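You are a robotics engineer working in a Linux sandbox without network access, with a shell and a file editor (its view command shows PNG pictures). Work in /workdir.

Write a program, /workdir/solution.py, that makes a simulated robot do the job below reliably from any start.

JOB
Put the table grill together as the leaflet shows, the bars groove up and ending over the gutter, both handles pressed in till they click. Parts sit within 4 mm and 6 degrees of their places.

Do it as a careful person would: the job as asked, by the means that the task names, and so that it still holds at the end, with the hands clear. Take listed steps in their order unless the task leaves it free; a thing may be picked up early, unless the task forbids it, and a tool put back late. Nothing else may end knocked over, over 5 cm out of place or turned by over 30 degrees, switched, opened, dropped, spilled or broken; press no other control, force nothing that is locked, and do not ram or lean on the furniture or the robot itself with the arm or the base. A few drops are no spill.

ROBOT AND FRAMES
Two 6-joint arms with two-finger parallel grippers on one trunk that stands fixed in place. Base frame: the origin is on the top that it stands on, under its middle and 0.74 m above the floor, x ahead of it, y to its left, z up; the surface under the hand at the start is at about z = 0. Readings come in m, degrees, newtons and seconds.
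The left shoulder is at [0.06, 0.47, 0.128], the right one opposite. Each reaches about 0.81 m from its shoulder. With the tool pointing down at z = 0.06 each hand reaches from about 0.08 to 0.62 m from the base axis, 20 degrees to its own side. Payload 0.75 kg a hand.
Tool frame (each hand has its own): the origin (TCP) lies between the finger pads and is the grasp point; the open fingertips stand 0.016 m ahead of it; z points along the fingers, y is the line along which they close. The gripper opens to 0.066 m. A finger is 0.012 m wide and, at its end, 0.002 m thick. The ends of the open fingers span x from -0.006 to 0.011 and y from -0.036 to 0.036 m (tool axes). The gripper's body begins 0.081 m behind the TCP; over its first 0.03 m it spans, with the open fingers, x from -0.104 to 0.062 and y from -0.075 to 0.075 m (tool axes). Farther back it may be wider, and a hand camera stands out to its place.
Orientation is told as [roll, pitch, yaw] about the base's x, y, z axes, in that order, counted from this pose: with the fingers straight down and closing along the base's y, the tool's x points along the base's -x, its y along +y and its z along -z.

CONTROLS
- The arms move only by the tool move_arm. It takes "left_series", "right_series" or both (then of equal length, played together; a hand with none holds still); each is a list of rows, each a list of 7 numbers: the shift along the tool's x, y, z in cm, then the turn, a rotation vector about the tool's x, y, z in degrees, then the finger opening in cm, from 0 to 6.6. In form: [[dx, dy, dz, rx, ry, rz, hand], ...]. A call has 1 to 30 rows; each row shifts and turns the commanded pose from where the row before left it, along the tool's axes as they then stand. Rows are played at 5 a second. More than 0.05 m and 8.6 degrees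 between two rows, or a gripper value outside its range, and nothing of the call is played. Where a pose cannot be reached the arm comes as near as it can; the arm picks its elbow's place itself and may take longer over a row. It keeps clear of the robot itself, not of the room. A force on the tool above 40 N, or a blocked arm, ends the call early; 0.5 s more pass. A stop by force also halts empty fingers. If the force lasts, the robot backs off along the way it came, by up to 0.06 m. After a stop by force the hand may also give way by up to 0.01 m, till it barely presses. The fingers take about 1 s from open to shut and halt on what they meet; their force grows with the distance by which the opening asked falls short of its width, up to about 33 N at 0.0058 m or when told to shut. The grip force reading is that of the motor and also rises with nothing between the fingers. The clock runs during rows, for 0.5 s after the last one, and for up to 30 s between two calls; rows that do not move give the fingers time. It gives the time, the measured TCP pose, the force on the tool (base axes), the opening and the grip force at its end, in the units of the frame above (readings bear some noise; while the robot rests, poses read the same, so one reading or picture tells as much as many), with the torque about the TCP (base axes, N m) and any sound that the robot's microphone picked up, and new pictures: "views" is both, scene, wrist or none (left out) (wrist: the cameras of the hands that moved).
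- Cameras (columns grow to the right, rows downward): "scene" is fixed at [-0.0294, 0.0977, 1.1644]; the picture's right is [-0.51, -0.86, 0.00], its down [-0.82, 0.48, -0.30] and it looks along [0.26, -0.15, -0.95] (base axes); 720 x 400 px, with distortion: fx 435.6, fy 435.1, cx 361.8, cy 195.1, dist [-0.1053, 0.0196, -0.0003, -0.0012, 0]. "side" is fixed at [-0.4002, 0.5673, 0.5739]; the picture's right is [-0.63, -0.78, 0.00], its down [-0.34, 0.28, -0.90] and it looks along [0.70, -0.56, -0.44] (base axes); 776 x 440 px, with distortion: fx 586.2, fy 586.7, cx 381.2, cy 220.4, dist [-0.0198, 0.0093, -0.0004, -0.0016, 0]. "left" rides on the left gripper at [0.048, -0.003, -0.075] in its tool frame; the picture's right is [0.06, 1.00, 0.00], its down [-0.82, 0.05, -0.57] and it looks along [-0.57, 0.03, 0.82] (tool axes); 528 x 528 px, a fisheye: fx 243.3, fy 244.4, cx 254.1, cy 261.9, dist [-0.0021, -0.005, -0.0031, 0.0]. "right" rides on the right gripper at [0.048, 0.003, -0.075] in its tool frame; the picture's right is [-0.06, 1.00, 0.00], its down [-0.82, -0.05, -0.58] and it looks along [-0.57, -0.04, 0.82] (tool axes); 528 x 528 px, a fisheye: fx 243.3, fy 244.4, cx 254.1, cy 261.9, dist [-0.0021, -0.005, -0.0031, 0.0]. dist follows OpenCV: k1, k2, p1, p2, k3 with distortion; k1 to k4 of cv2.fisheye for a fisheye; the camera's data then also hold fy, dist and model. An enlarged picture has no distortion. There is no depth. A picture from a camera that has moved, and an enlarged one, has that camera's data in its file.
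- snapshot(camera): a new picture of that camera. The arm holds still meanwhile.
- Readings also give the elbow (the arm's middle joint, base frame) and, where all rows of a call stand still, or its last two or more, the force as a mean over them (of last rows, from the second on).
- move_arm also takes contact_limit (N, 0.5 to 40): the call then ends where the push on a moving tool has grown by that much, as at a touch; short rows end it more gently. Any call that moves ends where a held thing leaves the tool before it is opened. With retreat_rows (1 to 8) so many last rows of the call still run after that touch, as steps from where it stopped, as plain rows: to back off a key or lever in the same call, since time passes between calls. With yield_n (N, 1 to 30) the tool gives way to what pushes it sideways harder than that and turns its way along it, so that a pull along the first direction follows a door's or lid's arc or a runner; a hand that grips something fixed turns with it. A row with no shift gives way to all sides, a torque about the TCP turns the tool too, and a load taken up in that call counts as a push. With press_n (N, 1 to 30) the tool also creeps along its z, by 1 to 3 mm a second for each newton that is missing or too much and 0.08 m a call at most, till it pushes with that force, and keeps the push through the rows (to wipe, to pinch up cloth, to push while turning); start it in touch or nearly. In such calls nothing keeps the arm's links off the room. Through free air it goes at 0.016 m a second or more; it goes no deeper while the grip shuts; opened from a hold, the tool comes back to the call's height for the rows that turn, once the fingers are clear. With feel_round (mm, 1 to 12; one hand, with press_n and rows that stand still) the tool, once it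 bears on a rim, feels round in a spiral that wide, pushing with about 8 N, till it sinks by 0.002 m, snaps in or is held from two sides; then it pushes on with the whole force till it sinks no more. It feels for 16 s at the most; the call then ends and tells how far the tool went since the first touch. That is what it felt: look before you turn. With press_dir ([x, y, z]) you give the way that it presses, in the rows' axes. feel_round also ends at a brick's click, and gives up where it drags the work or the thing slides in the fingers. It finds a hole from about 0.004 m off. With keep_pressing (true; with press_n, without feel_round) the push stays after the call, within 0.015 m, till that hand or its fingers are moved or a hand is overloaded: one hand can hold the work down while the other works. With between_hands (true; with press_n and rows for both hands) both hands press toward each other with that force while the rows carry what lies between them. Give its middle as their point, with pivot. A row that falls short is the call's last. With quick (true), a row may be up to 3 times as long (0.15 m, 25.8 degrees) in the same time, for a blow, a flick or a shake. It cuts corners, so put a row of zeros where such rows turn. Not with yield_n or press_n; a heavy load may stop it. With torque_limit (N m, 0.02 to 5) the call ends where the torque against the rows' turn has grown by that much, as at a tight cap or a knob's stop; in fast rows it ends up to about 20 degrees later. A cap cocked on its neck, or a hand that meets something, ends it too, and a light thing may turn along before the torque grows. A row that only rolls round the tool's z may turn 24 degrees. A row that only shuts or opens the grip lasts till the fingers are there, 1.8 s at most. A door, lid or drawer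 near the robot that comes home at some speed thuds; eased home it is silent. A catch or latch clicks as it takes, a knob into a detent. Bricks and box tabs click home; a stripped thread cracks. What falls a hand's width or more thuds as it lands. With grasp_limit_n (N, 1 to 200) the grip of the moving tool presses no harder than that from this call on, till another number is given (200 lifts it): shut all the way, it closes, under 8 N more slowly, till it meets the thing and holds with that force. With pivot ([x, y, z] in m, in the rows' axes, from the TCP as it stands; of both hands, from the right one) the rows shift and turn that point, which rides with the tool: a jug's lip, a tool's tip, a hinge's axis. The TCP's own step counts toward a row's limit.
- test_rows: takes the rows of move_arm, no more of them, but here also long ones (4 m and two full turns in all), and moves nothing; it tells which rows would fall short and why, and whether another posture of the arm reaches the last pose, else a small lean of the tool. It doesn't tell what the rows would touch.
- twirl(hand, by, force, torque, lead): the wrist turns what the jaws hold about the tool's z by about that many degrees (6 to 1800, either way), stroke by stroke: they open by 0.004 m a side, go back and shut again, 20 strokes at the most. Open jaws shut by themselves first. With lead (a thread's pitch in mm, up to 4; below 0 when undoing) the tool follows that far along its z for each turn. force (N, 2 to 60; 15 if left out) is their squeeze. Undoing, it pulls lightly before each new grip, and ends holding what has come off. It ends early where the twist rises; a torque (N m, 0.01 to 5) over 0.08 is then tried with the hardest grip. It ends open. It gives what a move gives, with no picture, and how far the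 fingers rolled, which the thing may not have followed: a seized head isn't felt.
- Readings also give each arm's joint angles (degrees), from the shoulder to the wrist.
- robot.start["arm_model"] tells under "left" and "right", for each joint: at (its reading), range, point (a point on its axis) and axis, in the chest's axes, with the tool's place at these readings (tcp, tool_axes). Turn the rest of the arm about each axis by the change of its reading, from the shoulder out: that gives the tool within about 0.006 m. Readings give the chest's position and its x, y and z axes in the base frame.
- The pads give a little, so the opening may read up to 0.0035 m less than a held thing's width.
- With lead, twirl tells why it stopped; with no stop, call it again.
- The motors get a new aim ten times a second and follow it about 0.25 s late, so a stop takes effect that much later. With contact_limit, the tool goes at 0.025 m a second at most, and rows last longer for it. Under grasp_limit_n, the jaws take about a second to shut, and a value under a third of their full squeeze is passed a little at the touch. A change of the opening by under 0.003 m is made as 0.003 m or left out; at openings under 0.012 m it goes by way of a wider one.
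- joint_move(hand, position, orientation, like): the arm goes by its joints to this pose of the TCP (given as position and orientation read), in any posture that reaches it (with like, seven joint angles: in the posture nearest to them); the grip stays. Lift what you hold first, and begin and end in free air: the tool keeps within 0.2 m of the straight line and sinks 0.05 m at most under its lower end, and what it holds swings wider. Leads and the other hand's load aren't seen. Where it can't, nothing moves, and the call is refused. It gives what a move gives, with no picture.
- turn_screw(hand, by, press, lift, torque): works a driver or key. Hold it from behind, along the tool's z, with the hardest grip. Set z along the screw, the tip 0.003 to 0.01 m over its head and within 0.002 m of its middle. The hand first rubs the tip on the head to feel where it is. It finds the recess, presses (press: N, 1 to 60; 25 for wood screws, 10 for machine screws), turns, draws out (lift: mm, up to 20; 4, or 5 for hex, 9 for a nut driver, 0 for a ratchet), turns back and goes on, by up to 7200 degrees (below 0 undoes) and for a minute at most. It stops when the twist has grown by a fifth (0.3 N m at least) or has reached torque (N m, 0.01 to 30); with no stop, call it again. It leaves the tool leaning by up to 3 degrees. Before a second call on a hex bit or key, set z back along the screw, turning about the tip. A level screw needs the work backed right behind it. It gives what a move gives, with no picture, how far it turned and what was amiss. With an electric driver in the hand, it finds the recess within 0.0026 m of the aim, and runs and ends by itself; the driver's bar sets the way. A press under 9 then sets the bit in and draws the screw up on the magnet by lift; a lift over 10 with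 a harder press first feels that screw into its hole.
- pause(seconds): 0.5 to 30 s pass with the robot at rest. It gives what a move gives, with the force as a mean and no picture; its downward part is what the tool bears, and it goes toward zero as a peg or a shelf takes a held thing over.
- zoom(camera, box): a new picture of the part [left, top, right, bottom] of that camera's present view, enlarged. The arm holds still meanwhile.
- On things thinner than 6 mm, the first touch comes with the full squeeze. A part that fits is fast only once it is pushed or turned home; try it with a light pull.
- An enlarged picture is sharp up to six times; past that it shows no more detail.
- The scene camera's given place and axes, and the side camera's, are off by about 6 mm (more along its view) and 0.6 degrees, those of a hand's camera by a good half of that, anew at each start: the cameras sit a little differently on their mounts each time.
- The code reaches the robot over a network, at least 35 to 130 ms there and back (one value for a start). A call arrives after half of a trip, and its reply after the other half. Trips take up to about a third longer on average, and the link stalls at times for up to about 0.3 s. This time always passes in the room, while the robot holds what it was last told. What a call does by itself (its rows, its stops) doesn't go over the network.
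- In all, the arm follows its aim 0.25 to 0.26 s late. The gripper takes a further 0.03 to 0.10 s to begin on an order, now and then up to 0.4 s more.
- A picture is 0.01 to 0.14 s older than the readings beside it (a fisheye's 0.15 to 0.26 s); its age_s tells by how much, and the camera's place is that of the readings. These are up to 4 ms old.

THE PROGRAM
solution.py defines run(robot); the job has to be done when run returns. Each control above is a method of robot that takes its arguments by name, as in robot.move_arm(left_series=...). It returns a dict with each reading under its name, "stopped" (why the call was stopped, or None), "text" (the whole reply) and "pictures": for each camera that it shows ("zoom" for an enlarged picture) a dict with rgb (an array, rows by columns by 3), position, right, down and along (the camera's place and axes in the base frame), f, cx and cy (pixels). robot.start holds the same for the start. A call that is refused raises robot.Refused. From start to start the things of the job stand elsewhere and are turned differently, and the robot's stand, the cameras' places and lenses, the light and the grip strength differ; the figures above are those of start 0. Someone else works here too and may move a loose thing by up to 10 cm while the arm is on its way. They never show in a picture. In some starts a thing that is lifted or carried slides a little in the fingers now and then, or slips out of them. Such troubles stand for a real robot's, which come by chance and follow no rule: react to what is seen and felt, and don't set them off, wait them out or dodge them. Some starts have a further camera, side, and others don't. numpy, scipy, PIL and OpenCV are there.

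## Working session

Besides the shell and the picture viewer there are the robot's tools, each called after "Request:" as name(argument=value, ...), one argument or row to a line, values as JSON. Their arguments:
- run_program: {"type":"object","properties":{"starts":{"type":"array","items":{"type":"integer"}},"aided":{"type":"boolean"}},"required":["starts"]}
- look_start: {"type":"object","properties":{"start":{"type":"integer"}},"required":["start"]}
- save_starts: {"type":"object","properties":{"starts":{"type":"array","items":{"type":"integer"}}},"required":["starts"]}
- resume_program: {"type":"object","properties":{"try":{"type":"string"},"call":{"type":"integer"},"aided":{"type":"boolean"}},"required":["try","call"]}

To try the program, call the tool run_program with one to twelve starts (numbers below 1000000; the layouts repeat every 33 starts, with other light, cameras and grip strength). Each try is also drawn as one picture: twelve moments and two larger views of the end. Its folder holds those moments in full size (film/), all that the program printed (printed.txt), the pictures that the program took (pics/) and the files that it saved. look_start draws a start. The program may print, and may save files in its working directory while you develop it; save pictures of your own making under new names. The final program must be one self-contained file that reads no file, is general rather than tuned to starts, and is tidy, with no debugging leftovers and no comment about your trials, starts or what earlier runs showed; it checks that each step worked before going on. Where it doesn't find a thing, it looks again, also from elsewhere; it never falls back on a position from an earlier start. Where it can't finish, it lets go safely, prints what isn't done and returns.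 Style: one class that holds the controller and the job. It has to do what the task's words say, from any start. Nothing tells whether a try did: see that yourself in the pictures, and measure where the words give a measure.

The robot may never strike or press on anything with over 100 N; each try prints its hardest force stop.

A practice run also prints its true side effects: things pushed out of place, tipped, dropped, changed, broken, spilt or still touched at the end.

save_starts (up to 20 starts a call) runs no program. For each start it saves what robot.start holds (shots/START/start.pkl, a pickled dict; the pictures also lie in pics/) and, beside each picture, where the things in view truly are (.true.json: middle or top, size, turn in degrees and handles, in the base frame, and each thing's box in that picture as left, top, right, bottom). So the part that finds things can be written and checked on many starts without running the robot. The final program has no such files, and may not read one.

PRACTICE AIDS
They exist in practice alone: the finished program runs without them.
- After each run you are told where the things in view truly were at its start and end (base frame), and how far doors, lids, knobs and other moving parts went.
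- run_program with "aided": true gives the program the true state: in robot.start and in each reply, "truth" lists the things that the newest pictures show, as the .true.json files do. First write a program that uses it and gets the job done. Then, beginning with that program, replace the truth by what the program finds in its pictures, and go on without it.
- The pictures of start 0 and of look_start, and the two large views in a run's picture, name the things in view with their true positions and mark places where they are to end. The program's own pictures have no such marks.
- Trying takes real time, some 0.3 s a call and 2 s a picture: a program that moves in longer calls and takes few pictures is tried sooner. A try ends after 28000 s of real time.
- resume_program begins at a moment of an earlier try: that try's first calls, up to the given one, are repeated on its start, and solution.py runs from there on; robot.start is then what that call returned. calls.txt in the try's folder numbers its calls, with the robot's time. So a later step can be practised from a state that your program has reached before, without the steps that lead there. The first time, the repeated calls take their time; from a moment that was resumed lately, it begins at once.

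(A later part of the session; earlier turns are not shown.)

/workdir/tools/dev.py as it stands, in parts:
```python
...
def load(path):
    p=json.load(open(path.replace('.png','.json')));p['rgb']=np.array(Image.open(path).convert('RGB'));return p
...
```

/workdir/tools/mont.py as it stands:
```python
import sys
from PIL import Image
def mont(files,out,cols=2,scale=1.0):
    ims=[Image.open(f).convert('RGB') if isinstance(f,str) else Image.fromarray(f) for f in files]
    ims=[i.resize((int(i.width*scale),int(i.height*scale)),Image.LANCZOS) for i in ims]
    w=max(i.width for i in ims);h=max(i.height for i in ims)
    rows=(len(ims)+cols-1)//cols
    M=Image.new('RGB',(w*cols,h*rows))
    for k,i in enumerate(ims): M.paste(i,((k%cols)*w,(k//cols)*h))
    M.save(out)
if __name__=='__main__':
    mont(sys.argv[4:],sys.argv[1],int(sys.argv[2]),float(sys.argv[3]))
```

View /tmp/a.png

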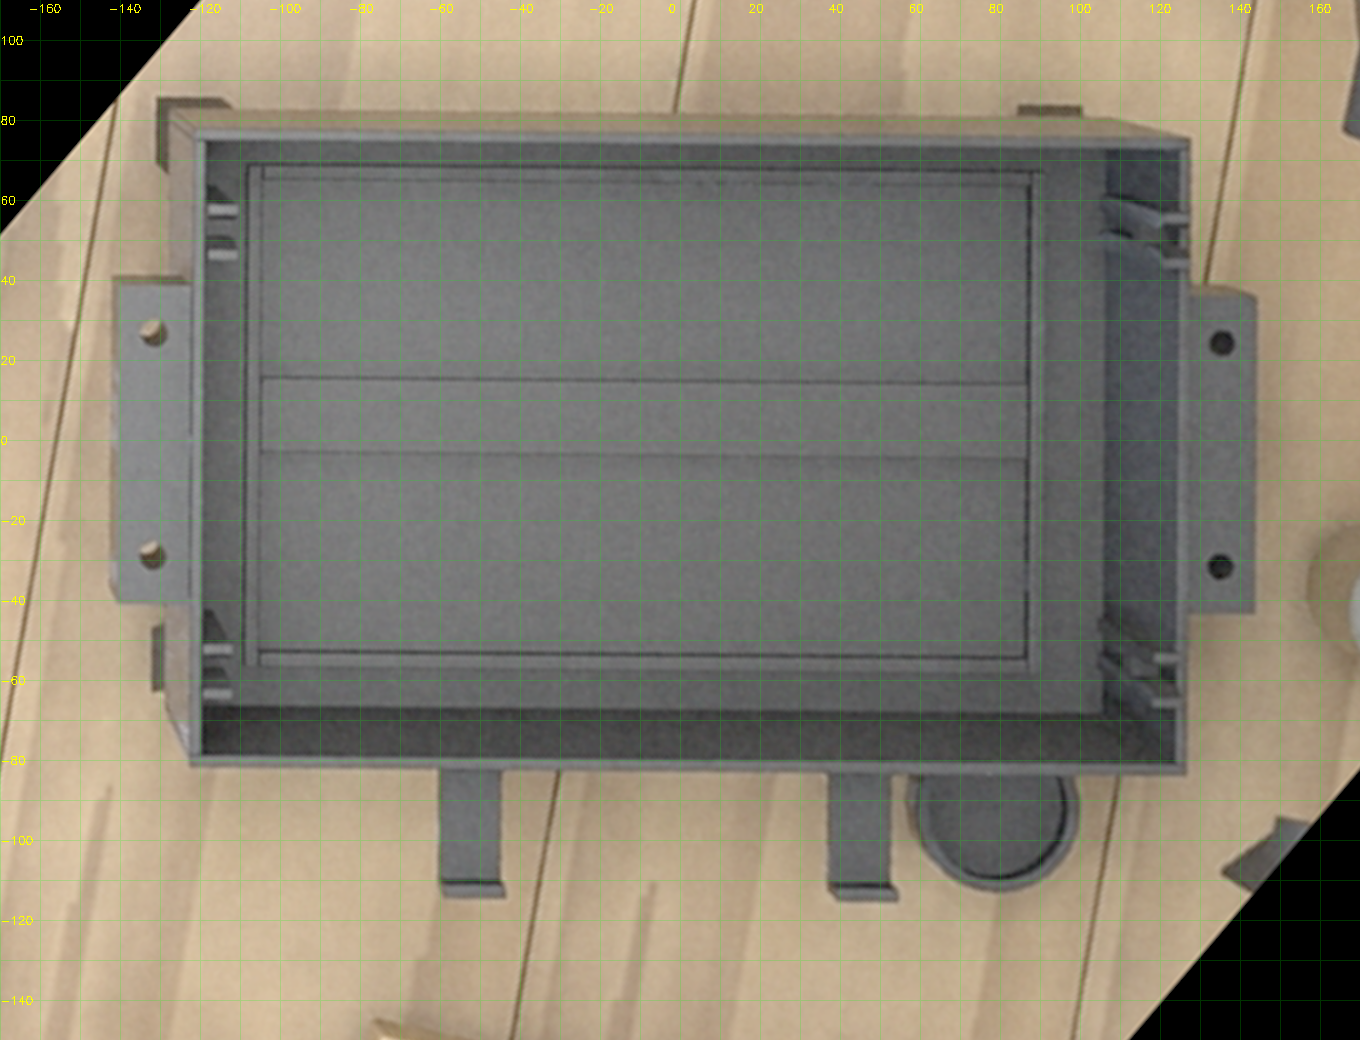

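```bash
cd /workdir; python3 - <<'EOF'
import pickle,numpy as np
for s in range(20):
    d=pickle.load(open(f'/workdir/shots/{s}/start.pkl','rb'))
    p=d['pictures']
    print(s,'side',np.round(p['side']['position'],2),p['side']['rgb'].shape,'scene',p['scene']['rgb'].shape,round(p['scene']['f']),np.round(p['scene']['along'],2),'wrist',p['left']['rgb'].shape,p['left']['f'],p['left']['cx'],p['left']['cy'],p['right']['f'],np.round(np.array(p['left']['position'])-d['left_position'],3), d['arm_model']['left']['point'][1])
EOF
cat > solution.py <<'EOF'
import numpy as np, pickle
from scipy.spatial.transform import Rotation as Rot
R0=np.diag([-1.,1,-1])
def pose(r,h):
    T=np.eye(4);T[:3,:3]=Rot.from_euler('xyz',r[h+'_orientation'],degrees=True).as_matrix()@R0;T[:3,3]=r[h+'_position'];return T
def mk(p,rpy):
    T=np.eye(4);T[:3,:3]=Rot.from_euler('xyz',rpy,degrees=True).as_matrix()@R0;T[:3,3]=p;return T
def rows(A,B,g,n):
    rv=Rot.from_matrix(A[:3,:3].T@B[:3,:3]).as_rotvec()
    out=[];R=A[:3,:3]
    for i in range(n):
        out.append([*(R.T@(B[:3,3]-A[:3,3])/n*100),*np.degrees(rv/n),g]);R=R@Rot.from_rotvec(rv/n).as_matrix()
    return [[float(v) for v in r] for r in out]
def proj(p,P):
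    Q=(P-p['position'])@np.column_stack([p['right'],p['down'],p['along']]);a,b=Q[...,0]/Q[...,2],Q[...,1]/Q[...,2]
    k1,k2,p1,p2,k3=p['dist'];r2=a*a+b*b;g=1+r2*(k1+r2*(k2+r2*k3))
    a,b=a*g+2*p1*a*b+p2*(r2+2*a*a),b*g+p1*(r2+2*b*b)+2*p2*a*b
    return np.stack([p['f']*a+p['cx'],p['fy']*b+p['cy']],-1)
def run(robot):
    cmd={h:pose(robot.start,h) for h in ('left','right')}
    for p,yaw in (([0.33,0.47,0.32],0),([0.2,0.72,0.3],50),([-0.02,0.8,0.25],100)):
        T={'left':mk(p,[0,0,yaw]),'right':mk([p[0],-p[1],p[2]],[0,0,-yaw])}
        r=robot.move_arm(**{h+'_series':rows(cmd[h],T[h],6.6,14) for h in T});cmd=T
        print(r['stopped'],r['left_position'],r['right_position'])
    r=robot.snapshot(camera='scene');base=r['pictures']['scene'];truth=r['truth']
    G=np.stack(np.meshgrid(np.arange(0.05,0.78,0.02),np.arange(-0.68,0.73,0.02),[0.0]),-1).reshape(-1,3)
    uv=proj(base,G);H,W=base['rgb'].shape[:2]
    uv=uv[(uv[:,0]>0)&(uv[:,0]<W)&(uv[:,1]>0)&(uv[:,1]<H)]
    z=np.clip(base['position'][2]/base['f']/0.0008,2,6);w,h=W/z,H/z
    lo,hi=uv.min(0),uv.max(0);tiles=[]
    for y in np.linspace(lo[1],hi[1]-h,int(np.ceil((hi[1]-lo[1]-h)/(h-8)))+1):
        row=uv[(uv[:,1]>y-3)&(uv[:,1]<y+h+3)];a,b=row[:,0].min(),row[:,0].max()
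        for x in np.linspace(a,b-w,int(max(0,np.ceil((b-a-w)/(w-8))))+1):
            x=np.clip(x,0,W-w)
            tiles.append(robot.zoom(camera='scene',box=[int(x),int(y),int(x+w),int(y+h)])['pictures']['zoom'])
    print(len(tiles),z)
    close=[]
    for cam in ('scene','side'):
        base2=robot.snapshot(camera=cam)['pictures'][cam];H,W=base2['rgb'].shape[:2]
        bars=0
        for t in truth:
            if 'brick' in t['name']: continue
            if 'bar' in t['name']:
                if t['centre'][2]>0.015 or cam=='scene':
                    bars+=1
                    if bars>1: continue
            c=np.array(t['centre']);R=Rot.from_euler('z',t['yaw'],degrees=True).as_matrix()
            sz=np.array(t['size'])/2+0.01
            if t['tilt']>20: sz=np.full(3,sz.max())*[1,1,.3]
            P=np.array([[a,b,d] for a in(-1,1) for b in(-1,1) for d in(-1,1)])*sz@R.T+c
            u=proj(base2,P);lo=np.maximum(u.min(0),0);hi=np.minimum(u.max(0),[W,H])
            if (hi-lo).min()<8: continue
            q=robot.zoom(camera=cam,box=[int(v) for v in (*lo,*hi)])['pictures']['zoom'];close.append((cam,t,q))
    pickle.dump(dict(start=robot.start,base=base,truth=truth,tiles=tiles,close=close),open('log.pkl','wb'))
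EOF
```

```text
0 side [-0.4   0.57  0.57] (440, 776, 3) scene (400, 720, 3) 436 [ 0.26 -0.15 -0.95] wrist (528, 528, 3) 243.3 254.1 261.9 243.3 [-0.046 -0.005  0.075] [0.06, 0.47, 0.0]
1 side [-0.3   1.51  0.79] (440, 776, 3) scene (400, 720, 3) 506 [ 0.19  0.07 -0.98] wrist (528, 528, 3) 243.3 254.1 261.9 243.3 [-0.049 -0.002  0.075] [0.06, 0.47, 0.0]
2 side [ 0.62 -0.84  0.48] (440, 776, 3) scene (400, 720, 3) 446 [ 0.16 -0.   -0.99] wrist (528, 528, 3) 243.3 254.1 261.9 243.3 [-0.045 -0.003  0.075] [0.06, 0.47, 0.0]
3 side [-0.3   1.2   0.66] (440, 776, 3) scene (400, 720, 3) 403 [ 0.24  0.13 -0.96] wrist (528, 528, 3) 243.3 254.1 261.9 243.3 [-0.047 -0.006  0.075] [0.06, 0.47, 0.0]
4 side [0.02 0.93 0.39] (440, 776, 3) scene (400, 720, 3) 506 [ 0.24 -0.01 -0.97] wrist (528, 528, 3) 243.3 254.1 261.9 243.3 [-0.044 -0.005  0.074] [0.06, 0.47, 0.0]
5 side [ 0.09 -1.05  0.53] (440, 776, 3) scene (400, 720, 3) 488 [ 0.18  0.26 -0.95] wrist (528, 528, 3) 243.3 254.1 261.9 243.3 [-0.045 -0.005  0.075] [0.06, 0.47, 0.0]
6 side [-0.02 -0.88  0.44] (440, 776, 3) scene (400, 720, 3) 506 [ 0.32  0.07 -0.94] wrist (528, 528, 3) 243.3 254.1 261.9 243.3 [-0.047 -0.002  0.075] [0.06, 0.47, 0.0]
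7 side [-0.05  1.03  0.54] (440, 776, 3) scene (400, 720, 3) 477 [ 0.15 -0.   -0.99] wrist (528, 528, 3) 243.3 254.1 261.9 243.3 [-0.048 -0.002  0.075] [0.06, 0.47, 0.0]
8 side [-0.59 -1.39  0.67] (440, 776, 3) scene (400, 720, 3) 484 [ 0.28 -0.04 -0.96] wrist (528, 528, 3) 243.3 254.1 261.9 243.3 [-0.044 -0.004  0.075] [0.06, 0.47, 0.0]
9 side [0.06 0.98 0.44] (440, 776, 3) scene (400, 720, 3) 499 [ 0.22  0.02 -0.98] wrist (528, 528, 3) 243.3 254.1 261.9 243.3 [-0.048 -0.002  0.075] [0.06, 0.47, 0.0]
10 side [-0.03 -0.9   0.43] (440, 776, 3) scene (400, 720, 3) 413 [ 0.16  0.17 -0.97] wrist (528, 528, 3) 243.3 254.1 261.9 243.3 [-0.046 -0.005  0.075] [0.06, 0.47, 0.0]
11 side [0.13 0.87 0.58] (440, 776, 3) scene (400, 720, 3) 445 [ 0.25 -0.18 -0.95] wrist (528, 528, 3) 243.3 254.1 261.9 243.3 [-0.048 -0.006  0.074] [0.06, 0.47, 0.0]
12 side [0.69 1.28 0.68] (440, 776, 3) scene (400, 720, 3) 460 [ 0.34 -0.05 -0.94] wrist (528, 528, 3) 243.3 254.1 261.9 243.3 [-0.048 -0.003  0.075] [0.06, 0.47, 0.0]
13 side [-0.07  0.92  0.4 ] (440, 776, 3) scene (400, 720, 3) 401 [ 0.15  0.07 -0.99] wrist (528, 528, 3) 243.3 254.1 261.9 243.3 [-0.047 -0.002  0.075] [0.06, 0.47, 0.0]
14 side [-0.28  1.18  0.42] (440, 776, 3) scene (400, 720, 3) 506 [ 0.24 -0.05 -0.97] wrist (528, 528, 3) 243.3 254.1 261.9 243.3 [-0.045 -0.003  0.075] [0.06, 0.47, 0.0]
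15 side [-0.2   1.15  0.63] (440, 776, 3) scene (400, 720, 3) 506 [ 0.28  0.1  -0.95] wrist (528, 528, 3) 243.3 254.1 261.9 243.3 [-0.046 -0.005  0.075] [0.06, 0.47, 0.0]
16 side [0.01 0.99 0.48] (440, 776, 3) scene (400, 720, 3) 485 [ 0.21 -0.03 -0.98] wrist (528, 528, 3) 243.3 254.1 261.9 243.3 [-0.049 -0.003  0.074] [0.06, 0.47, 0.0]
17 side [-0.02  0.96  0.53] (440, 776, 3) scene (400, 720, 3) 506 [ 0.25  0.04 -0.97] wrist (528, 528, 3) 243.3 254.1 261.9 243.3 [-0.048 -0.005  0.075] [0.06, 0.47, 0.0]
18 side [ 0.18 -1.01  0.5 ] (440, 776, 3) scene (400, 720, 3) 506 [ 0.21  0.09 -0.97] wrist (528, 528, 3) 243.3 254.1 261.9 243.3 [-0.047 -0.001  0.075] [0.06, 0.47, 0.0]
19 side [-0.6   1.01  0.68] (440, 776, 3) scene (400, 720, 3) 413 [ 0.19  0.17 -0.97] wrist (528, 528, 3) 243.3 254.1 261.9 243.3 [-0.048 -0.002  0.075] [0.06, 0.47, 0.0]
```

Request:
run_program(
  starts=[0,2],
  aided=true,
)

```text
start 0: the program ran to its end; ended at 12 s after 35 calls; force stops 0; side effects: none; picture: runs/005_start0/film.png
truly, at the start (base frame, m): grill firebox middle [0.232, -0.052, 0.051], turned 10.0 degrees; fire brick middle [0.289, -0.236, 0.01], turned -3.0 degrees; fire brick middle [0.167, -0.317, 0.01], turned 0.0 degrees; ember pan middle [0.338, -0.515, 0.01], turned -50.0 degrees; grease cup middle [0.438, -0.044, 0.017], turned 95.0 degrees; grease gutter middle [0.557, -0.311, 0.009], turned -108.0 degrees; notched rail middle [0.46, 0.25, 0.02], turned -90.0 degrees; notched rail middle [0.546, 0.283, 0.015], turned -74.0 degrees; grooved grill bar middle [0.438, 0.437, 0.009], turned -89.0 degrees; grooved grill bar middle [0.315, 0.307, 0.019], turned -90.0 degrees; grooved grill bar middle [0.315, 0.269, 0.019], turned -90.0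 degrees; grooved grill bar middle [0.315, 0.231, 0.019], turned -90.0 degrees; grooved grill bar middle [0.315, 0.193, 0.019], turned -90.0 degrees; grooved grill bar middle [0.315, 0.155, 0.019], turned -90.0 degrees; wooden grill handle middle [0.522, 0.06, 0.007], turned 81.0 degrees; wooden grill handle middle [0.584, -0.125, 0.011], turned -119.0 degrees
truly, at the end (base frame, m): grill firebox middle [0.232, -0.052, 0.051], turned 10.0 degrees; fire brick middle [0.289, -0.236, 0.01], turned -3.0 degrees; fire brick middle [0.167, -0.317, 0.01], turned 0.0 degrees; ember pan middle [0.338, -0.515, 0.01], turned -50.0 degrees; grease cup middle [0.438, -0.044, 0.017], turned 95.0 degrees; grease gutter middle [0.557, -0.311, 0.009], turned -108.0 degrees; notched rail middle [0.46, 0.25, 0.02], turned -90.0 degrees; notched rail middle [0.546, 0.283, 0.015], turned -74.0 degrees; grooved grill bar middle [0.438, 0.437, 0.009], turned -89.0 degrees; grooved grill bar middle [0.315, 0.307, 0.019], turned -90.0 degrees; grooved grill bar middle [0.315, 0.269, 0.019], turned -90.0 degrees; grooved grill bar middle [0.315, 0.231, 0.019], turned -90.0 degrees; grooved grill bar middle [0.315, 0.193, 0.019], turned -90.0 degrees; grooved grill bar middle [0.315, 0.155, 0.019], turned -90.0 degrees; wooden grill handle middle [0.522, 0.06, 0.007], turned 81.0 degrees; wooden grill handle middle [0.584, -0.125, 0.011], turned -119.0 degrees
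None [0.3296, 0.47, 0.3129] [0.3294, -0.4705, 0.3131]
None [0.1988, 0.718, 0.2909] [0.1978, -0.7178, 0.291]
None [-0.0172, 0.7966, 0.2353] [-0.0187, -0.7959, 0.2347]
10 3.3413682277318637

start 2: the program ran to its end; ended at 15 s after 35 calls; force stops 0; side effects: none; picture: runs/005_start2/film.png
truly, at the start (base frame, m): grill firebox middle [0.267, 0.077, 0.051], turned -178.0 degrees; fire brick middle [0.383, -0.112, 0.01], turned 2.0 degrees; fire brick middle [0.307, -0.185, 0.01], turned 2.0 degrees; ember pan middle [0.179, -0.295, 0.01], turned -178.0 degrees; grease cup middle [0.48, 0.019, 0.017], turned -44.0 degrees; grease gutter middle [0.48, -0.297, 0.009], turned -176.0 degrees; notched rail middle [0.426, 0.392, 0.002], turned -90.0 degrees; notched rail middle [0.51, 0.4, 0.02], turned -90.0 degrees; grooved grill bar middle [0.259, 0.59, 0.009], turned -163.0 degrees; grooved grill bar middle [0.315, 0.457, 0.019], turned -90.0 degrees; grooved grill bar middle [0.315, 0.419, 0.019], turned -90.0 degrees; grooved grill bar middle [0.571, 0.363, 0.009], turned 15.0 degrees; grooved grill bar middle [0.315, 0.343, 0.019], turned -90.0 degrees; grooved grill bar middle [0.315, 0.305, 0.019], turned -90.0 degrees; wooden grill handle middle [0.525, 0.231, 0.007], turned 91.0 degrees; wooden grill handle middle [0.555, 0.021, 0.007], turned 177.0 degrees
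truly, at the end (base frame, m): grill firebox middle [0.267, 0.077, 0.051], turned -178.0 degrees; fire brick middle [0.383, -0.112, 0.01], turned 2.0 degrees; fire brick middle [0.307, -0.185, 0.01], turned 2.0 degrees; ember pan middle [0.179, -0.295, 0.01], turned -178.0 degrees; grease cup middle [0.48, 0.019, 0.017], turned -44.0 degrees; grease gutter middle [0.48, -0.297, 0.009], turned -176.0 degrees; notched rail middle [0.426, 0.392, 0.002], turned -90.0 degrees; notched rail middle [0.51, 0.4, 0.02], turned -90.0 degrees; grooved grill bar middle [0.259, 0.59, 0.009], turned -163.0 degrees; grooved grill bar middle [0.315, 0.457, 0.019], turned -90.0 degrees; grooved grill bar middle [0.315, 0.419, 0.019], turned -90.0 degrees; grooved grill bar middle [0.571, 0.363, 0.009], turned 15.0 degrees; grooved grill bar middle [0.315, 0.343, 0.019], turned -90.0 degrees; grooved grill bar middle [0.315, 0.305, 0.019], turned -90.0 degrees; wooden grill handle middle [0.525, 0.231, 0.007], turned 91.0 degrees; wooden grill handle middle [0.555, 0.021, 0.007], turned 177.0 degrees
None [0.329, 0.4692, 0.3177] [0.3273, -0.47, 0.3182]
None [0.1992, 0.7172, 0.2956] [0.1987, -0.7164, 0.2959]
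None [-0.0172, 0.7964, 0.2399] [-0.0169, -0.7964, 0.2417]
9 3.4391801075268815
```

```bash
cd /workdir; cp solution.py tools/collect.py; python3 - <<'EOF'
import sys;sys.path.insert(0,'tools')
from dev import *
from mont import mont
d=pickle.load(open('runs/005_start2/log.pkl','rb'))
for i,(c,t,q) in enumerate(d['close']): print(i,c,t['name'],round(q['f']))
L=[d['base']['rgb']]+[q['rgb'] for c,t,q in d['close'] if c=='side']
mont([(255*(l/255.)**0.7).astype(np.uint8) for l in L[:8]],'/tmp/a.png',2,1.0)
EOF
```

```text
0 scene grill firebox 1415
1 scene ember pan 1789
2 scene grease cup 5337
3 scene grease gutter 2056
4 scene notched rail 1771
5 scene notched rail 3226
6 scene grooved grill bar 3790
7 scene wooden grill handle 4582
8 scene wooden grill handle 4603
9 side grill firebox 1908
10 side ember pan 2230
11 side grease cup 5175
12 side grease gutter 2169
13 side notched rail 2784
14 side notched rail 4019
15 side grooved grill bar 6603
16 side grooved grill bar 4809
17 side grooved grill bar 4428
18 side wooden grill handle 5861
19 side wooden grill handle 4248
```

View /tmp/a.png

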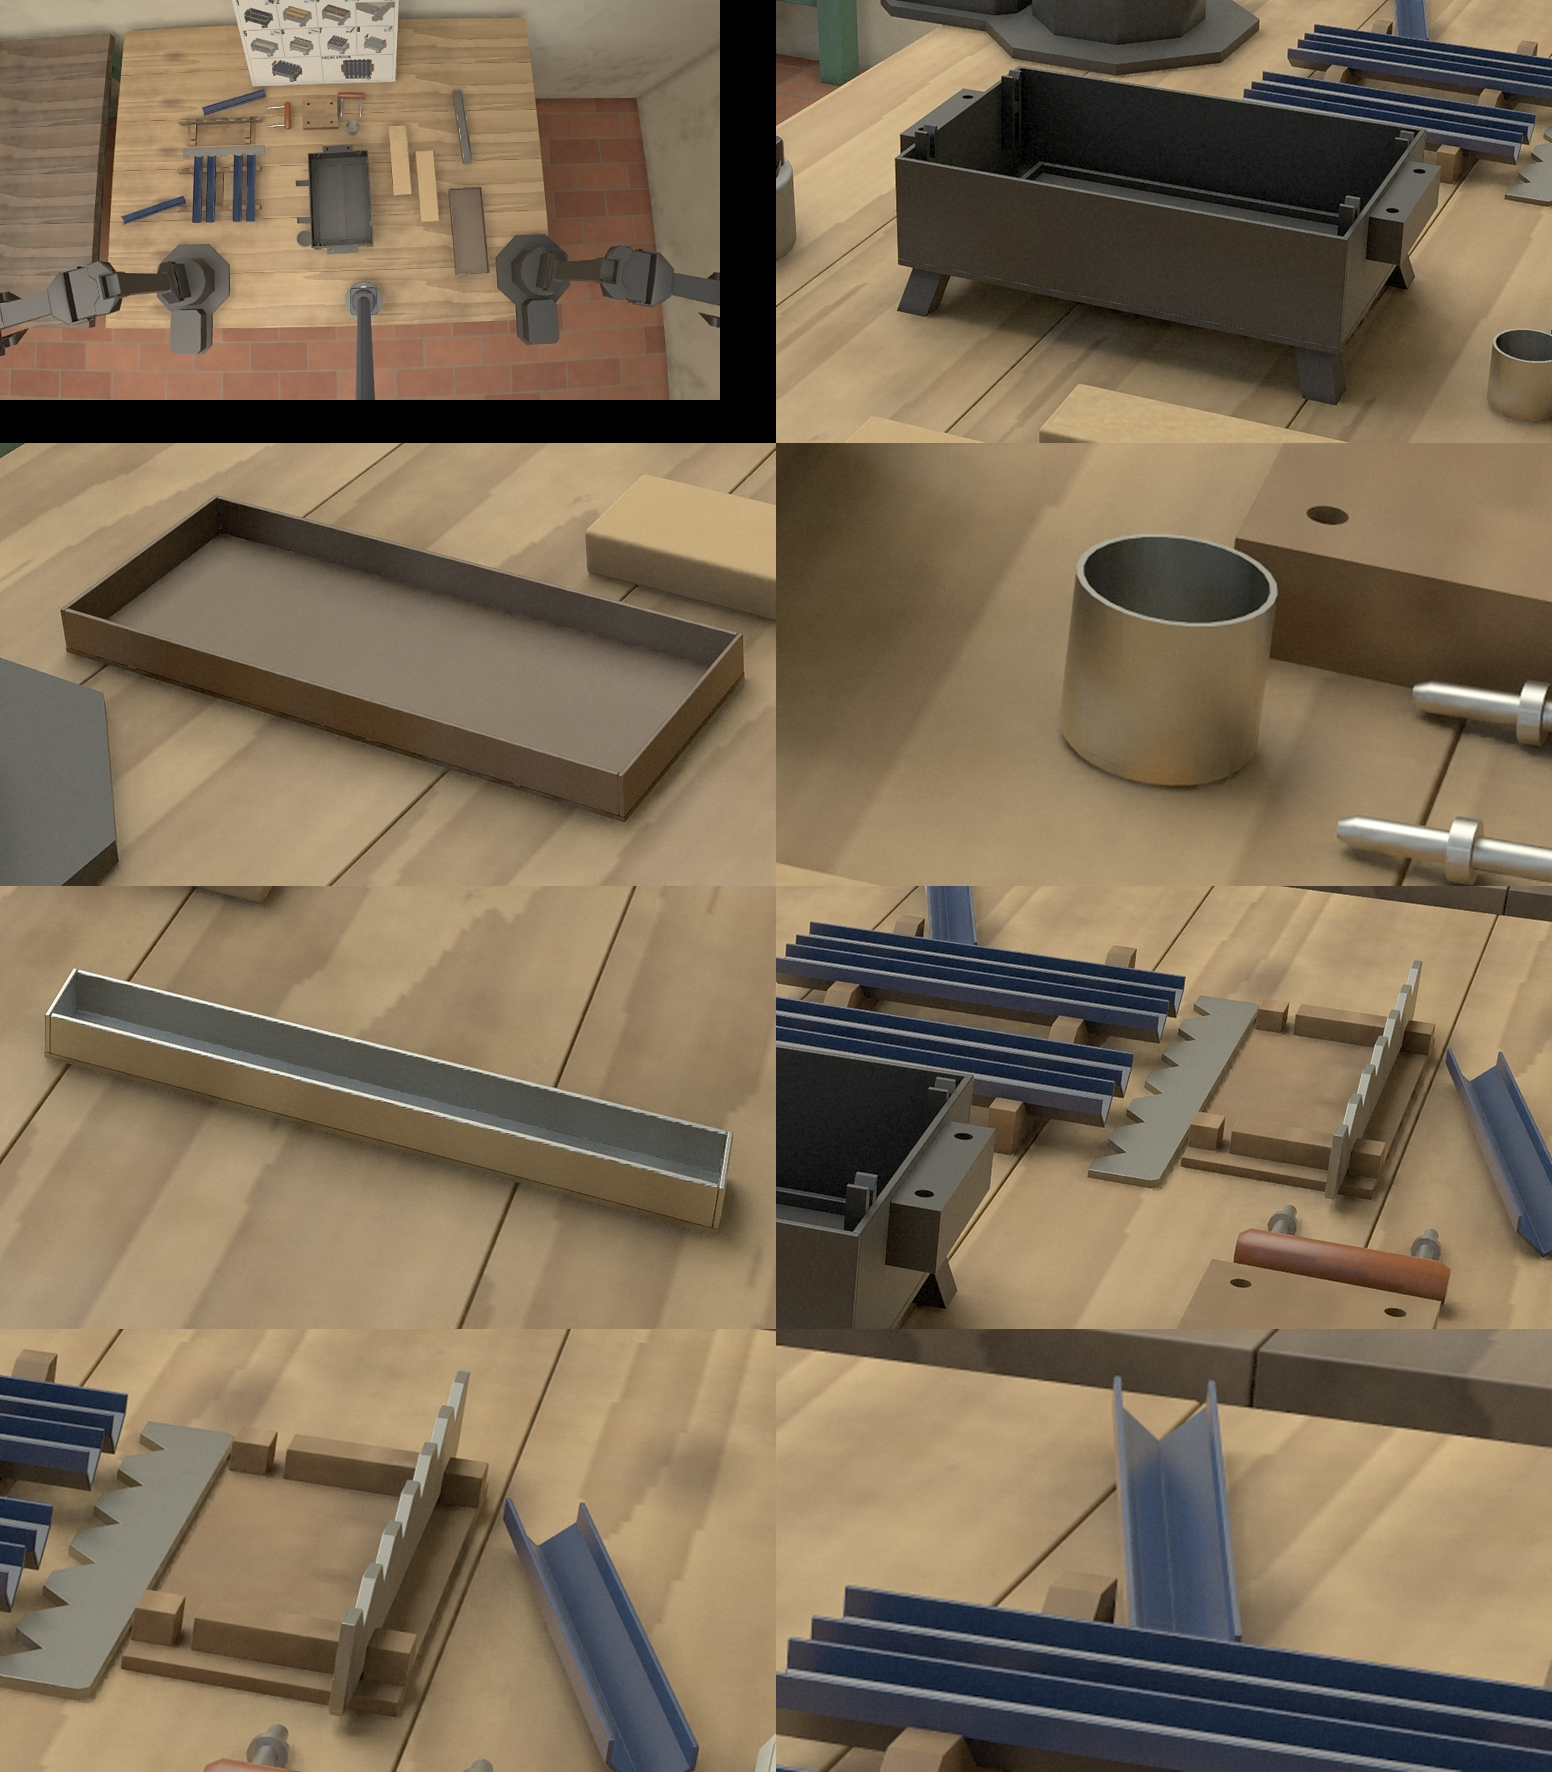

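```bash
cd /workdir; ls runs
sed -i "s/        print(r\['stopped'\],r\['left_position'\],r\['right_position'\])/        pass/" solution.py
```

```text
002_start0
003_start0
004_start0
005_start0
005_start2
```

Request:
run_program(
  starts=[1,3,4,5,12,13,19],
  aided=true,
)

```text
start 1: the program ran to its end; ended at 15 s after 36 calls; force stops 0; side effects: none; picture: runs/006_start1/film.png
truly, at the start (base frame, m): grill firebox middle [0.311, 0.049, 0.051], turned 178.0 degrees; fire brick middle [0.188, -0.161, 0.01], turned -10.0 degrees; fire brick middle [0.416, -0.264, 0.01], turned -91.0 degrees; ember pan middle [0.256, -0.384, 0.01], turned 78.0 degrees; grease cup middle [0.592, -0.317, 0.017], turned -88.0 degrees; grease gutter middle [0.516, -0.212, 0.009], turned -89.0 degrees; notched rail middle [0.442, 0.314, 0.015], turned -90.0 degrees; notched rail middle [0.51, 0.3, 0.02], turned -90.0 degrees; grooved grill bar middle [0.315, 0.395, 0.019], turned -90.0 degrees; grooved grill bar middle [0.315, 0.357, 0.019], turned -90.0 degrees; grooved grill bar middle [0.315, 0.319, 0.019], turned -90.0 degrees; grooved grill bar middle [0.615, 0.361, 0.009], turned 16.0 degrees; grooved grill bar middle [0.315, 0.243, 0.019], turned -90.0 degrees; grooved grill bar middle [0.315, 0.205, 0.019], turned -90.0 degrees; wooden grill handle middle [0.525, 0.043, 0.04], turned -90.0 degrees; wooden grill handle middle [0.536, 0.103, 0.007], turned -154.0 degrees
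truly, at the end (base frame, m): grill firebox middle [0.311, 0.049, 0.051], turned 178.0 degrees; fire brick middle [0.188, -0.161, 0.01], turned -10.0 degrees; fire brick middle [0.416, -0.264, 0.01], turned -91.0 degrees; ember pan middle [0.256, -0.384, 0.01], turned 78.0 degrees; grease cup middle [0.592, -0.317, 0.017], turned -88.0 degrees; grease gutter middle [0.516, -0.212, 0.009], turned -89.0 degrees; notched rail middle [0.442, 0.314, 0.015], turned -90.0 degrees; notched rail middle [0.51, 0.3, 0.02], turned -90.0 degrees; grooved grill bar middle [0.315, 0.395, 0.019], turned -90.0 degrees; grooved grill bar middle [0.315, 0.357, 0.019], turned -90.0 degrees; grooved grill bar middle [0.315, 0.319, 0.019], turned -90.0 degrees; grooved grill bar middle [0.615, 0.361, 0.009], turned 16.0 degrees; grooved grill bar middle [0.315, 0.243, 0.019], turned -90.0 degrees; grooved grill bar middle [0.315, 0.205, 0.019], turned -90.0 degrees; wooden grill handle middle [0.525, 0.043, 0.04], turned -90.0 degrees; wooden grill handle middle [0.536, 0.103, 0.007], turned -154.0 degrees
11 3.7653283227848093

start 3: the program ran to its end; ended at 12 s after 35 calls; force stops 0; side effects: none; picture: runs/006_start3/film.png
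truly, at the start (base frame, m): grill firebox middle [0.2, 0.061, 0.051], turned -97.0 degrees; fire brick middle [0.299, -0.15, 0.01], turned 1.0 degrees; fire brick middle [0.317, -0.253, 0.01], turned 9.0 degrees; ember pan middle [0.313, -0.42, 0.01], turned 20.0 degrees; grease cup middle [0.589, -0.034, 0.017], turned 95.0 degrees; grease gutter middle [0.495, -0.168, 0.009], turned -108.0 degrees; notched rail middle [0.438, 0.342, 0.015], turned -89.0 degrees; notched rail middle [0.51, 0.35, 0.02], turned -90.0 degrees; grooved grill bar middle [0.315, 0.445, 0.019], turned -90.0 degrees; grooved grill bar middle [0.326, 0.569, 0.009], turned -89.0 degrees; grooved grill bar middle [0.315, 0.369, 0.019], turned -90.0 degrees; grooved grill bar middle [0.315, 0.331, 0.019], turned -90.0 degrees; grooved grill bar middle [0.315, 0.293, 0.019], turned -90.0 degrees; grooved grill bar middle [0.315, 0.255, 0.019], turned -90.0 degrees; wooden grill handle middle [0.384, 0.135, 0.007], turned -170.0 degrees; wooden grill handle middle [0.568, 0.202, 0.007], turned 167.0 degrees
truly, at the end (base frame, m): grill firebox middle [0.2, 0.061, 0.051], turned -97.0 degrees; fire brick middle [0.299, -0.15, 0.01], turned 1.0 degrees; fire brick middle [0.317, -0.253, 0.01], turned 9.0 degrees; ember pan middle [0.313, -0.42, 0.01], turned 20.0 degrees; grease cup middle [0.589, -0.034, 0.017], turned 95.0 degrees; grease gutter middle [0.495, -0.168, 0.009], turned -108.0 degrees; notched rail middle [0.438, 0.342, 0.015], turned -89.0 degrees; notched rail middle [0.51, 0.35, 0.02], turned -90.0 degrees; grooved grill bar middle [0.315, 0.445, 0.019], turned -90.0 degrees; grooved grill bar middle [0.326, 0.569, 0.009], turned -89.0 degrees; grooved grill bar middle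 [0.315, 0.369, 0.019], turned -90.0 degrees; grooved grill bar middle [0.315, 0.331, 0.019], turned -90.0 degrees; grooved grill bar middle [0.315, 0.293, 0.019], turned -90.0 degrees; grooved grill bar middle [0.315, 0.255, 0.019], turned -90.0 degrees; wooden grill handle middle [0.384, 0.135, 0.007], turned -170.0 degrees; wooden grill handle middle [0.568, 0.202, 0.007], turned 167.0 degrees
10 3.649453823237338

start 4: the program ran to its end; ended at 13 s after 34 calls; force stops 0; side effects: none; picture: runs/006_start4/film.png
truly, at the start (base frame, m): grill firebox middle [0.33, 0.029, 0.051], turned -88.0 degrees; fire brick middle [0.34, -0.19, 0.01], turned 2.0 degrees; fire brick middle [0.337, -0.284, 0.01], turned -12.0 degrees; ember pan middle [0.358, -0.478, 0.01], turned 69.0 degrees; grease cup middle [0.58, -0.268, 0.017], turned 99.0 degrees; grease gutter middle [0.5, -0.196, 0.009], turned 92.0 degrees; notched rail middle [0.46, 0.3, 0.02], turned -90.0 degrees; notched rail middle [0.549, 0.313, 0.015], turned -99.0 degrees; grooved grill bar middle [0.347, 0.448, 0.007], turned -48.0 degrees; grooved grill bar middle [0.315, 0.357, 0.019], turned -90.0 degrees; grooved grill bar middle [0.315, 0.319, 0.019], turned -90.0 degrees; grooved grill bar middle [0.315, 0.281, 0.019], turned -90.0 degrees; grooved grill bar middle [0.315, 0.243, 0.019], turned -90.0 degrees; grooved grill bar middle [0.315, 0.205, 0.019], turned -90.0 degrees; wooden grill handle middle [0.525, 0.043, 0.04], turned -90.0 degrees; wooden grill handle middle [0.548, 0.131, 0.007], turned 19.0 degrees
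truly, at the end (base frame, m): grill firebox middle [0.33, 0.029, 0.051], turned -88.0 degrees; fire brick middle [0.34, -0.19, 0.01], turned 2.0 degrees; fire brick middle [0.337, -0.284, 0.01], turned -12.0 degrees; ember pan middle [0.358, -0.478, 0.01], turned 69.0 degrees; grease cup middle [0.58, -0.268, 0.017], turned 99.0 degrees; grease gutter middle [0.5, -0.196, 0.009], turned 92.0 degrees; notched rail middle [0.46, 0.3, 0.02], turned -90.0 degrees; notched rail middle [0.549, 0.313, 0.015], turned -99.0 degrees; grooved grill bar middle [0.347, 0.448, 0.007], turned -48.0 degrees; grooved grill bar middle [0.315, 0.357, 0.019], turned -90.0 degrees; grooved grill bar middle [0.315, 0.319, 0.019], turned -90.0 degrees; grooved grill bar middle [0.315, 0.281, 0.019], turned -90.0 degrees; grooved grill bar middle [0.315, 0.243, 0.019], turned -90.0 degrees; grooved grill bar middle [0.315, 0.205, 0.019], turned -90.0 degrees; wooden grill handle middle [0.525, 0.043, 0.04], turned -90.0 degrees; wooden grill handle middle [0.548, 0.131, 0.007], turned 19.0 degrees
9 3.8439477848101262

start 5: the program ran to its end; ended at 14 s after 36 calls; force stops 0; side effects: none; picture: runs/006_start5/film.png
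truly, at the start (base frame, m): grill firebox middle [0.339, -0.1, 0.051], turned -95.0 degrees; fire brick middle [0.287, -0.298, 0.01], turned -3.0 degrees; fire brick middle [0.32, -0.382, 0.01], turned 0.0 degrees; ember pan middle [0.324, -0.518, 0.01], turned -19.0 degrees; grease cup middle [0.523, -0.453, 0.017], turned 19.0 degrees; grease gutter middle [0.533, -0.299, 0.009], turned -81.0 degrees; notched rail middle [0.46, 0.2, 0.02], turned -90.0 degrees; notched rail middle [0.51, 0.2, 0.02], turned -90.0 degrees; grooved grill bar middle [0.315, 0.295, 0.019], turned -90.0 degrees; grooved grill bar middle [0.262, 0.39, 0.009], turned 85.0 degrees; grooved grill bar middle [0.315, 0.219, 0.019], turned -90.0 degrees; grooved grill bar middle [0.315, 0.181, 0.019], turned -90.0 degrees; grooved grill bar middle [0.315, 0.143, 0.019], turned -90.0 degrees; grooved grill bar middle [0.655, 0.25, 0.009], turned 23.0 degrees; wooden grill handle middle [0.552, -0.004, 0.007], turned -175.0 degrees; wooden grill handle middle [0.567, -0.202, 0.007], turned -91.0 degrees
truly, at the end (base frame, m): grill firebox middle [0.339, -0.1, 0.051], turned -95.0 degrees; fire brick middle [0.287, -0.298, 0.01], turned -3.0 degrees; fire brick middle [0.32, -0.382, 0.01], turned 0.0 degrees; ember pan middle [0.324, -0.518, 0.01], turned -19.0 degrees; grease cup middle [0.523, -0.453, 0.017], turned 19.0 degrees; grease gutter middle [0.533, -0.299, 0.009], turned -81.0 degrees; notched rail middle [0.46, 0.2, 0.02], turned -90.0 degrees; notched rail middle [0.51, 0.2, 0.02], turned -90.0 degrees; grooved grill bar middle [0.315, 0.295, 0.019], turned -90.0 degrees; grooved grill bar middle [0.262, 0.39, 0.009], turned 85.0 degrees; grooved grill bar middle [0.315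, 0.219, 0.019], turned -90.0 degrees; grooved grill bar middle [0.315, 0.181, 0.019], turned -90.0 degrees; grooved grill bar middle [0.315, 0.143, 0.019], turned -90.0 degrees; grooved grill bar middle [0.655, 0.25, 0.009], turned 23.0 degrees; wooden grill handle middle [0.552, -0.004, 0.007], turned -175.0 degrees; wooden grill handle middle [0.567, -0.202, 0.007], turned -91.0 degrees
10 3.798451599671862

start 12: the program ran to its end; ended at 14 s after 36 calls; force stops 0; side effects: none; picture: runs/006_start12/film.png
truly, at the start (base frame, m): grill firebox middle [0.266, 0.028, 0.051], turned 1.0 degrees; fire brick middle [0.36, -0.161, 0.01], turned 0.0 degrees; fire brick middle [0.286, -0.235, 0.01], turned -3.0 degrees; ember pan middle [0.411, -0.418, 0.01], turned -78.0 degrees; grease cup middle [0.553, -0.041, 0.017], turned 38.0 degrees; grease gutter middle [0.544, -0.228, 0.009], turned -85.0 degrees; notched rail middle [0.433, 0.376, 0.015], turned -93.0 degrees; notched rail middle [0.51, 0.35, 0.02], turned -90.0 degrees; grooved grill bar middle [0.592, 0.41, 0.009], turned 16.0 degrees; grooved grill bar middle [0.226, 0.489, 0.009], turned 146.0 degrees; grooved grill bar middle [0.315, 0.369, 0.019], turned -90.0 degrees; grooved grill bar middle [0.315, 0.331, 0.019], turned -90.0 degrees; grooved grill bar middle [0.422, 0.175, 0.009], turned 92.0 degrees; grooved grill bar middle [0.315, 0.255, 0.019], turned -90.0 degrees; wooden grill handle middle [0.525, 0.093, 0.04], turned -90.0 degrees; wooden grill handle middle [0.6, 0.072, 0.016], turned 180.0 degrees
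truly, at the end (base frame, m): grill firebox middle [0.266, 0.028, 0.051], turned 1.0 degrees; fire brick middle [0.36, -0.161, 0.01], turned 0.0 degrees; fire brick middle [0.286, -0.235, 0.01], turned -3.0 degrees; ember pan middle [0.411, -0.418, 0.01], turned -78.0 degrees; grease cup middle [0.553, -0.041, 0.017], turned 38.0 degrees; grease gutter middle [0.544, -0.228, 0.009], turned -85.0 degrees; notched rail middle [0.433, 0.376, 0.015], turned -93.0 degrees; notched rail middle [0.51, 0.35, 0.02], turned -90.0 degrees; grooved grill bar middle [0.592, 0.41, 0.009], turned 16.0 degrees; grooved grill bar middle [0.226, 0.489, 0.009], turned 146.0 degrees; grooved grill bar middle [0.315, 0.369, 0.019], turned -90.0 degrees; grooved grill bar middle [0.315, 0.331, 0.019], turned -90.0 degrees; grooved grill bar middle [0.422, 0.175, 0.009], turned 92.0 degrees; grooved grill bar middle [0.315, 0.255, 0.019], turned -90.0 degrees; wooden grill handle middle [0.525, 0.093, 0.04], turned -90.0 degrees; wooden grill handle middle [0.6, 0.072, 0.016], turned 180.0 degrees
9 3.1890084801043703

start 13: the program ran to its end; ended at 15 s after 37 calls; force stops 0; side effects: none; picture: runs/006_start13/film.png
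truly, at the start (base frame, m): grill firebox middle [0.244, 0.003, 0.051], turned -96.0 degrees; fire brick middle [0.228, -0.205, 0.01], turned -3.0 degrees; fire brick middle [0.261, -0.286, 0.01], turned 5.0 degrees; ember pan middle [0.287, -0.431, 0.01], turned -178.0 degrees; grease cup middle [0.401, -0.319, 0.017], turned 175.0 degrees; grease gutter middle [0.476, -0.277, 0.009], turned -98.0 degrees; notched rail middle [0.41, 0.3, 0.02], turned -90.0 degrees; notched rail middle [0.486, 0.3, 0.015], turned -93.0 degrees; grooved grill bar middle [0.265, 0.395, 0.019], turned -90.0 degrees; grooved grill bar middle [0.265, 0.357, 0.019], turned -90.0 degrees; grooved grill bar middle [0.368, 0.5, 0.009], turned 87.0 degrees; grooved grill bar middle [0.265, 0.281, 0.019], turned -90.0 degrees; grooved grill bar middle [0.265, 0.243, 0.019], turned -90.0 degrees; grooved grill bar middle [0.536, 0.239, 0.007], turned 0.0 degrees; wooden grill handle middle [0.435, 0.055, 0.02], turned -29.0 degrees; wooden grill handle middle [0.527, -0.102, 0.007], turned 178.0 degrees
truly, at the end (base frame, m): grill firebox middle [0.244, 0.003, 0.051], turned -96.0 degrees; fire brick middle [0.228, -0.205, 0.01], turned -3.0 degrees; fire brick middle [0.261, -0.286, 0.01], turned 5.0 degrees; ember pan middle [0.287, -0.431, 0.01], turned -178.0 degrees; grease cup middle [0.401, -0.319, 0.017], turned 175.0 degrees; grease gutter middle [0.476, -0.277, 0.009], turned -98.0 degrees; notched rail middle [0.41, 0.3, 0.02], turned -90.0 degrees; notched rail middle [0.486, 0.3, 0.015], turned -93.0 degrees; grooved grill bar middle [0.265, 0.395, 0.019], turned -90.0 degrees; grooved grill bar middle [0.265, 0.357, 0.019], turned -90.0 degrees; grooved grill bar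 middle [0.368, 0.5, 0.009], turned 87.0 degrees; grooved grill bar middle [0.265, 0.281, 0.019], turned -90.0 degrees; grooved grill bar middle [0.265, 0.243, 0.019], turned -90.0 degrees; grooved grill bar middle [0.536, 0.239, 0.007], turned 0.0 degrees; wooden grill handle middle [0.435, 0.055, 0.02], turned -29.0 degrees; wooden grill handle middle [0.527, -0.102, 0.007], turned 178.0 degrees
11 3.6119765702891327

start 19: the program ran to its end; ended at 16 s after 36 calls; force stops 0; side effects: none; picture: runs/006_start19/film.png
truly, at the start (base frame, m): grill firebox middle [0.327, 0.116, 0.051], turned 88.0 degrees; fire brick middle [0.316, -0.082, 0.01], turned 0.0 degrees; fire brick middle [0.316, -0.221, 0.01], turned 12.0 degrees; ember pan middle [0.389, -0.399, 0.01], turned -152.0 degrees; grease cup middle [0.56, -0.023, 0.017], turned -88.0 degrees; grease gutter middle [0.493, -0.115, 0.009], turned -100.0 degrees; notched rail middle [0.46, 0.4, 0.02], turned -90.0 degrees; notched rail middle [0.51, 0.4, 0.02], turned -90.0 degrees; grooved grill bar middle [0.315, 0.495, 0.019], turned -90.0 degrees; grooved grill bar middle [0.315, 0.457, 0.019], turned -90.0 degrees; grooved grill bar middle [0.215, 0.586, 0.009], turned 105.0 degrees; grooved grill bar middle [0.315, 0.381, 0.019], turned -90.0 degrees; grooved grill bar middle [0.315, 0.343, 0.019], turned -90.0 degrees; grooved grill bar middle [0.594, 0.43, 0.009], turned -21.0 degrees; wooden grill handle middle [0.596, -0.178, 0.007], turned -126.0 degrees; wooden grill handle middle [0.6, 0.153, 0.016], turned 180.0 degrees
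truly, at the end (base frame, m): grill firebox middle [0.327, 0.116, 0.051], turned 88.0 degrees; fire brick middle [0.316, -0.082, 0.01], turned 0.0 degrees; fire brick middle [0.316, -0.221, 0.01], turned 12.0 degrees; ember pan middle [0.389, -0.399, 0.01], turned -152.0 degrees; grease cup middle [0.56, -0.023, 0.017], turned -88.0 degrees; grease gutter middle [0.493, -0.115, 0.009], turned -100.0 degrees; notched rail middle [0.46, 0.4, 0.02], turned -90.0 degrees; notched rail middle [0.51, 0.4, 0.02], turned -90.0 degrees; grooved grill bar middle [0.315, 0.495, 0.019], turned -90.0 degrees; grooved grill bar middle [0.315, 0.457, 0.019], turned -90.0 degrees; grooved grill bar middle [0.215, 0.586, 0.009], turned 105.0 degrees; grooved grill bar middle [0.315, 0.381, 0.019], turned -90.0 degrees; grooved grill bar middle [0.315, 0.343, 0.019], turned -90.0 degrees; grooved grill bar middle [0.594, 0.43, 0.009], turned -21.0 degrees; wooden grill handle middle [0.596, -0.178, 0.007], turned -126.0 degrees; wooden grill handle middle [0.6, 0.153, 0.016], turned 180.0 degrees
10 3.668905833938513
```

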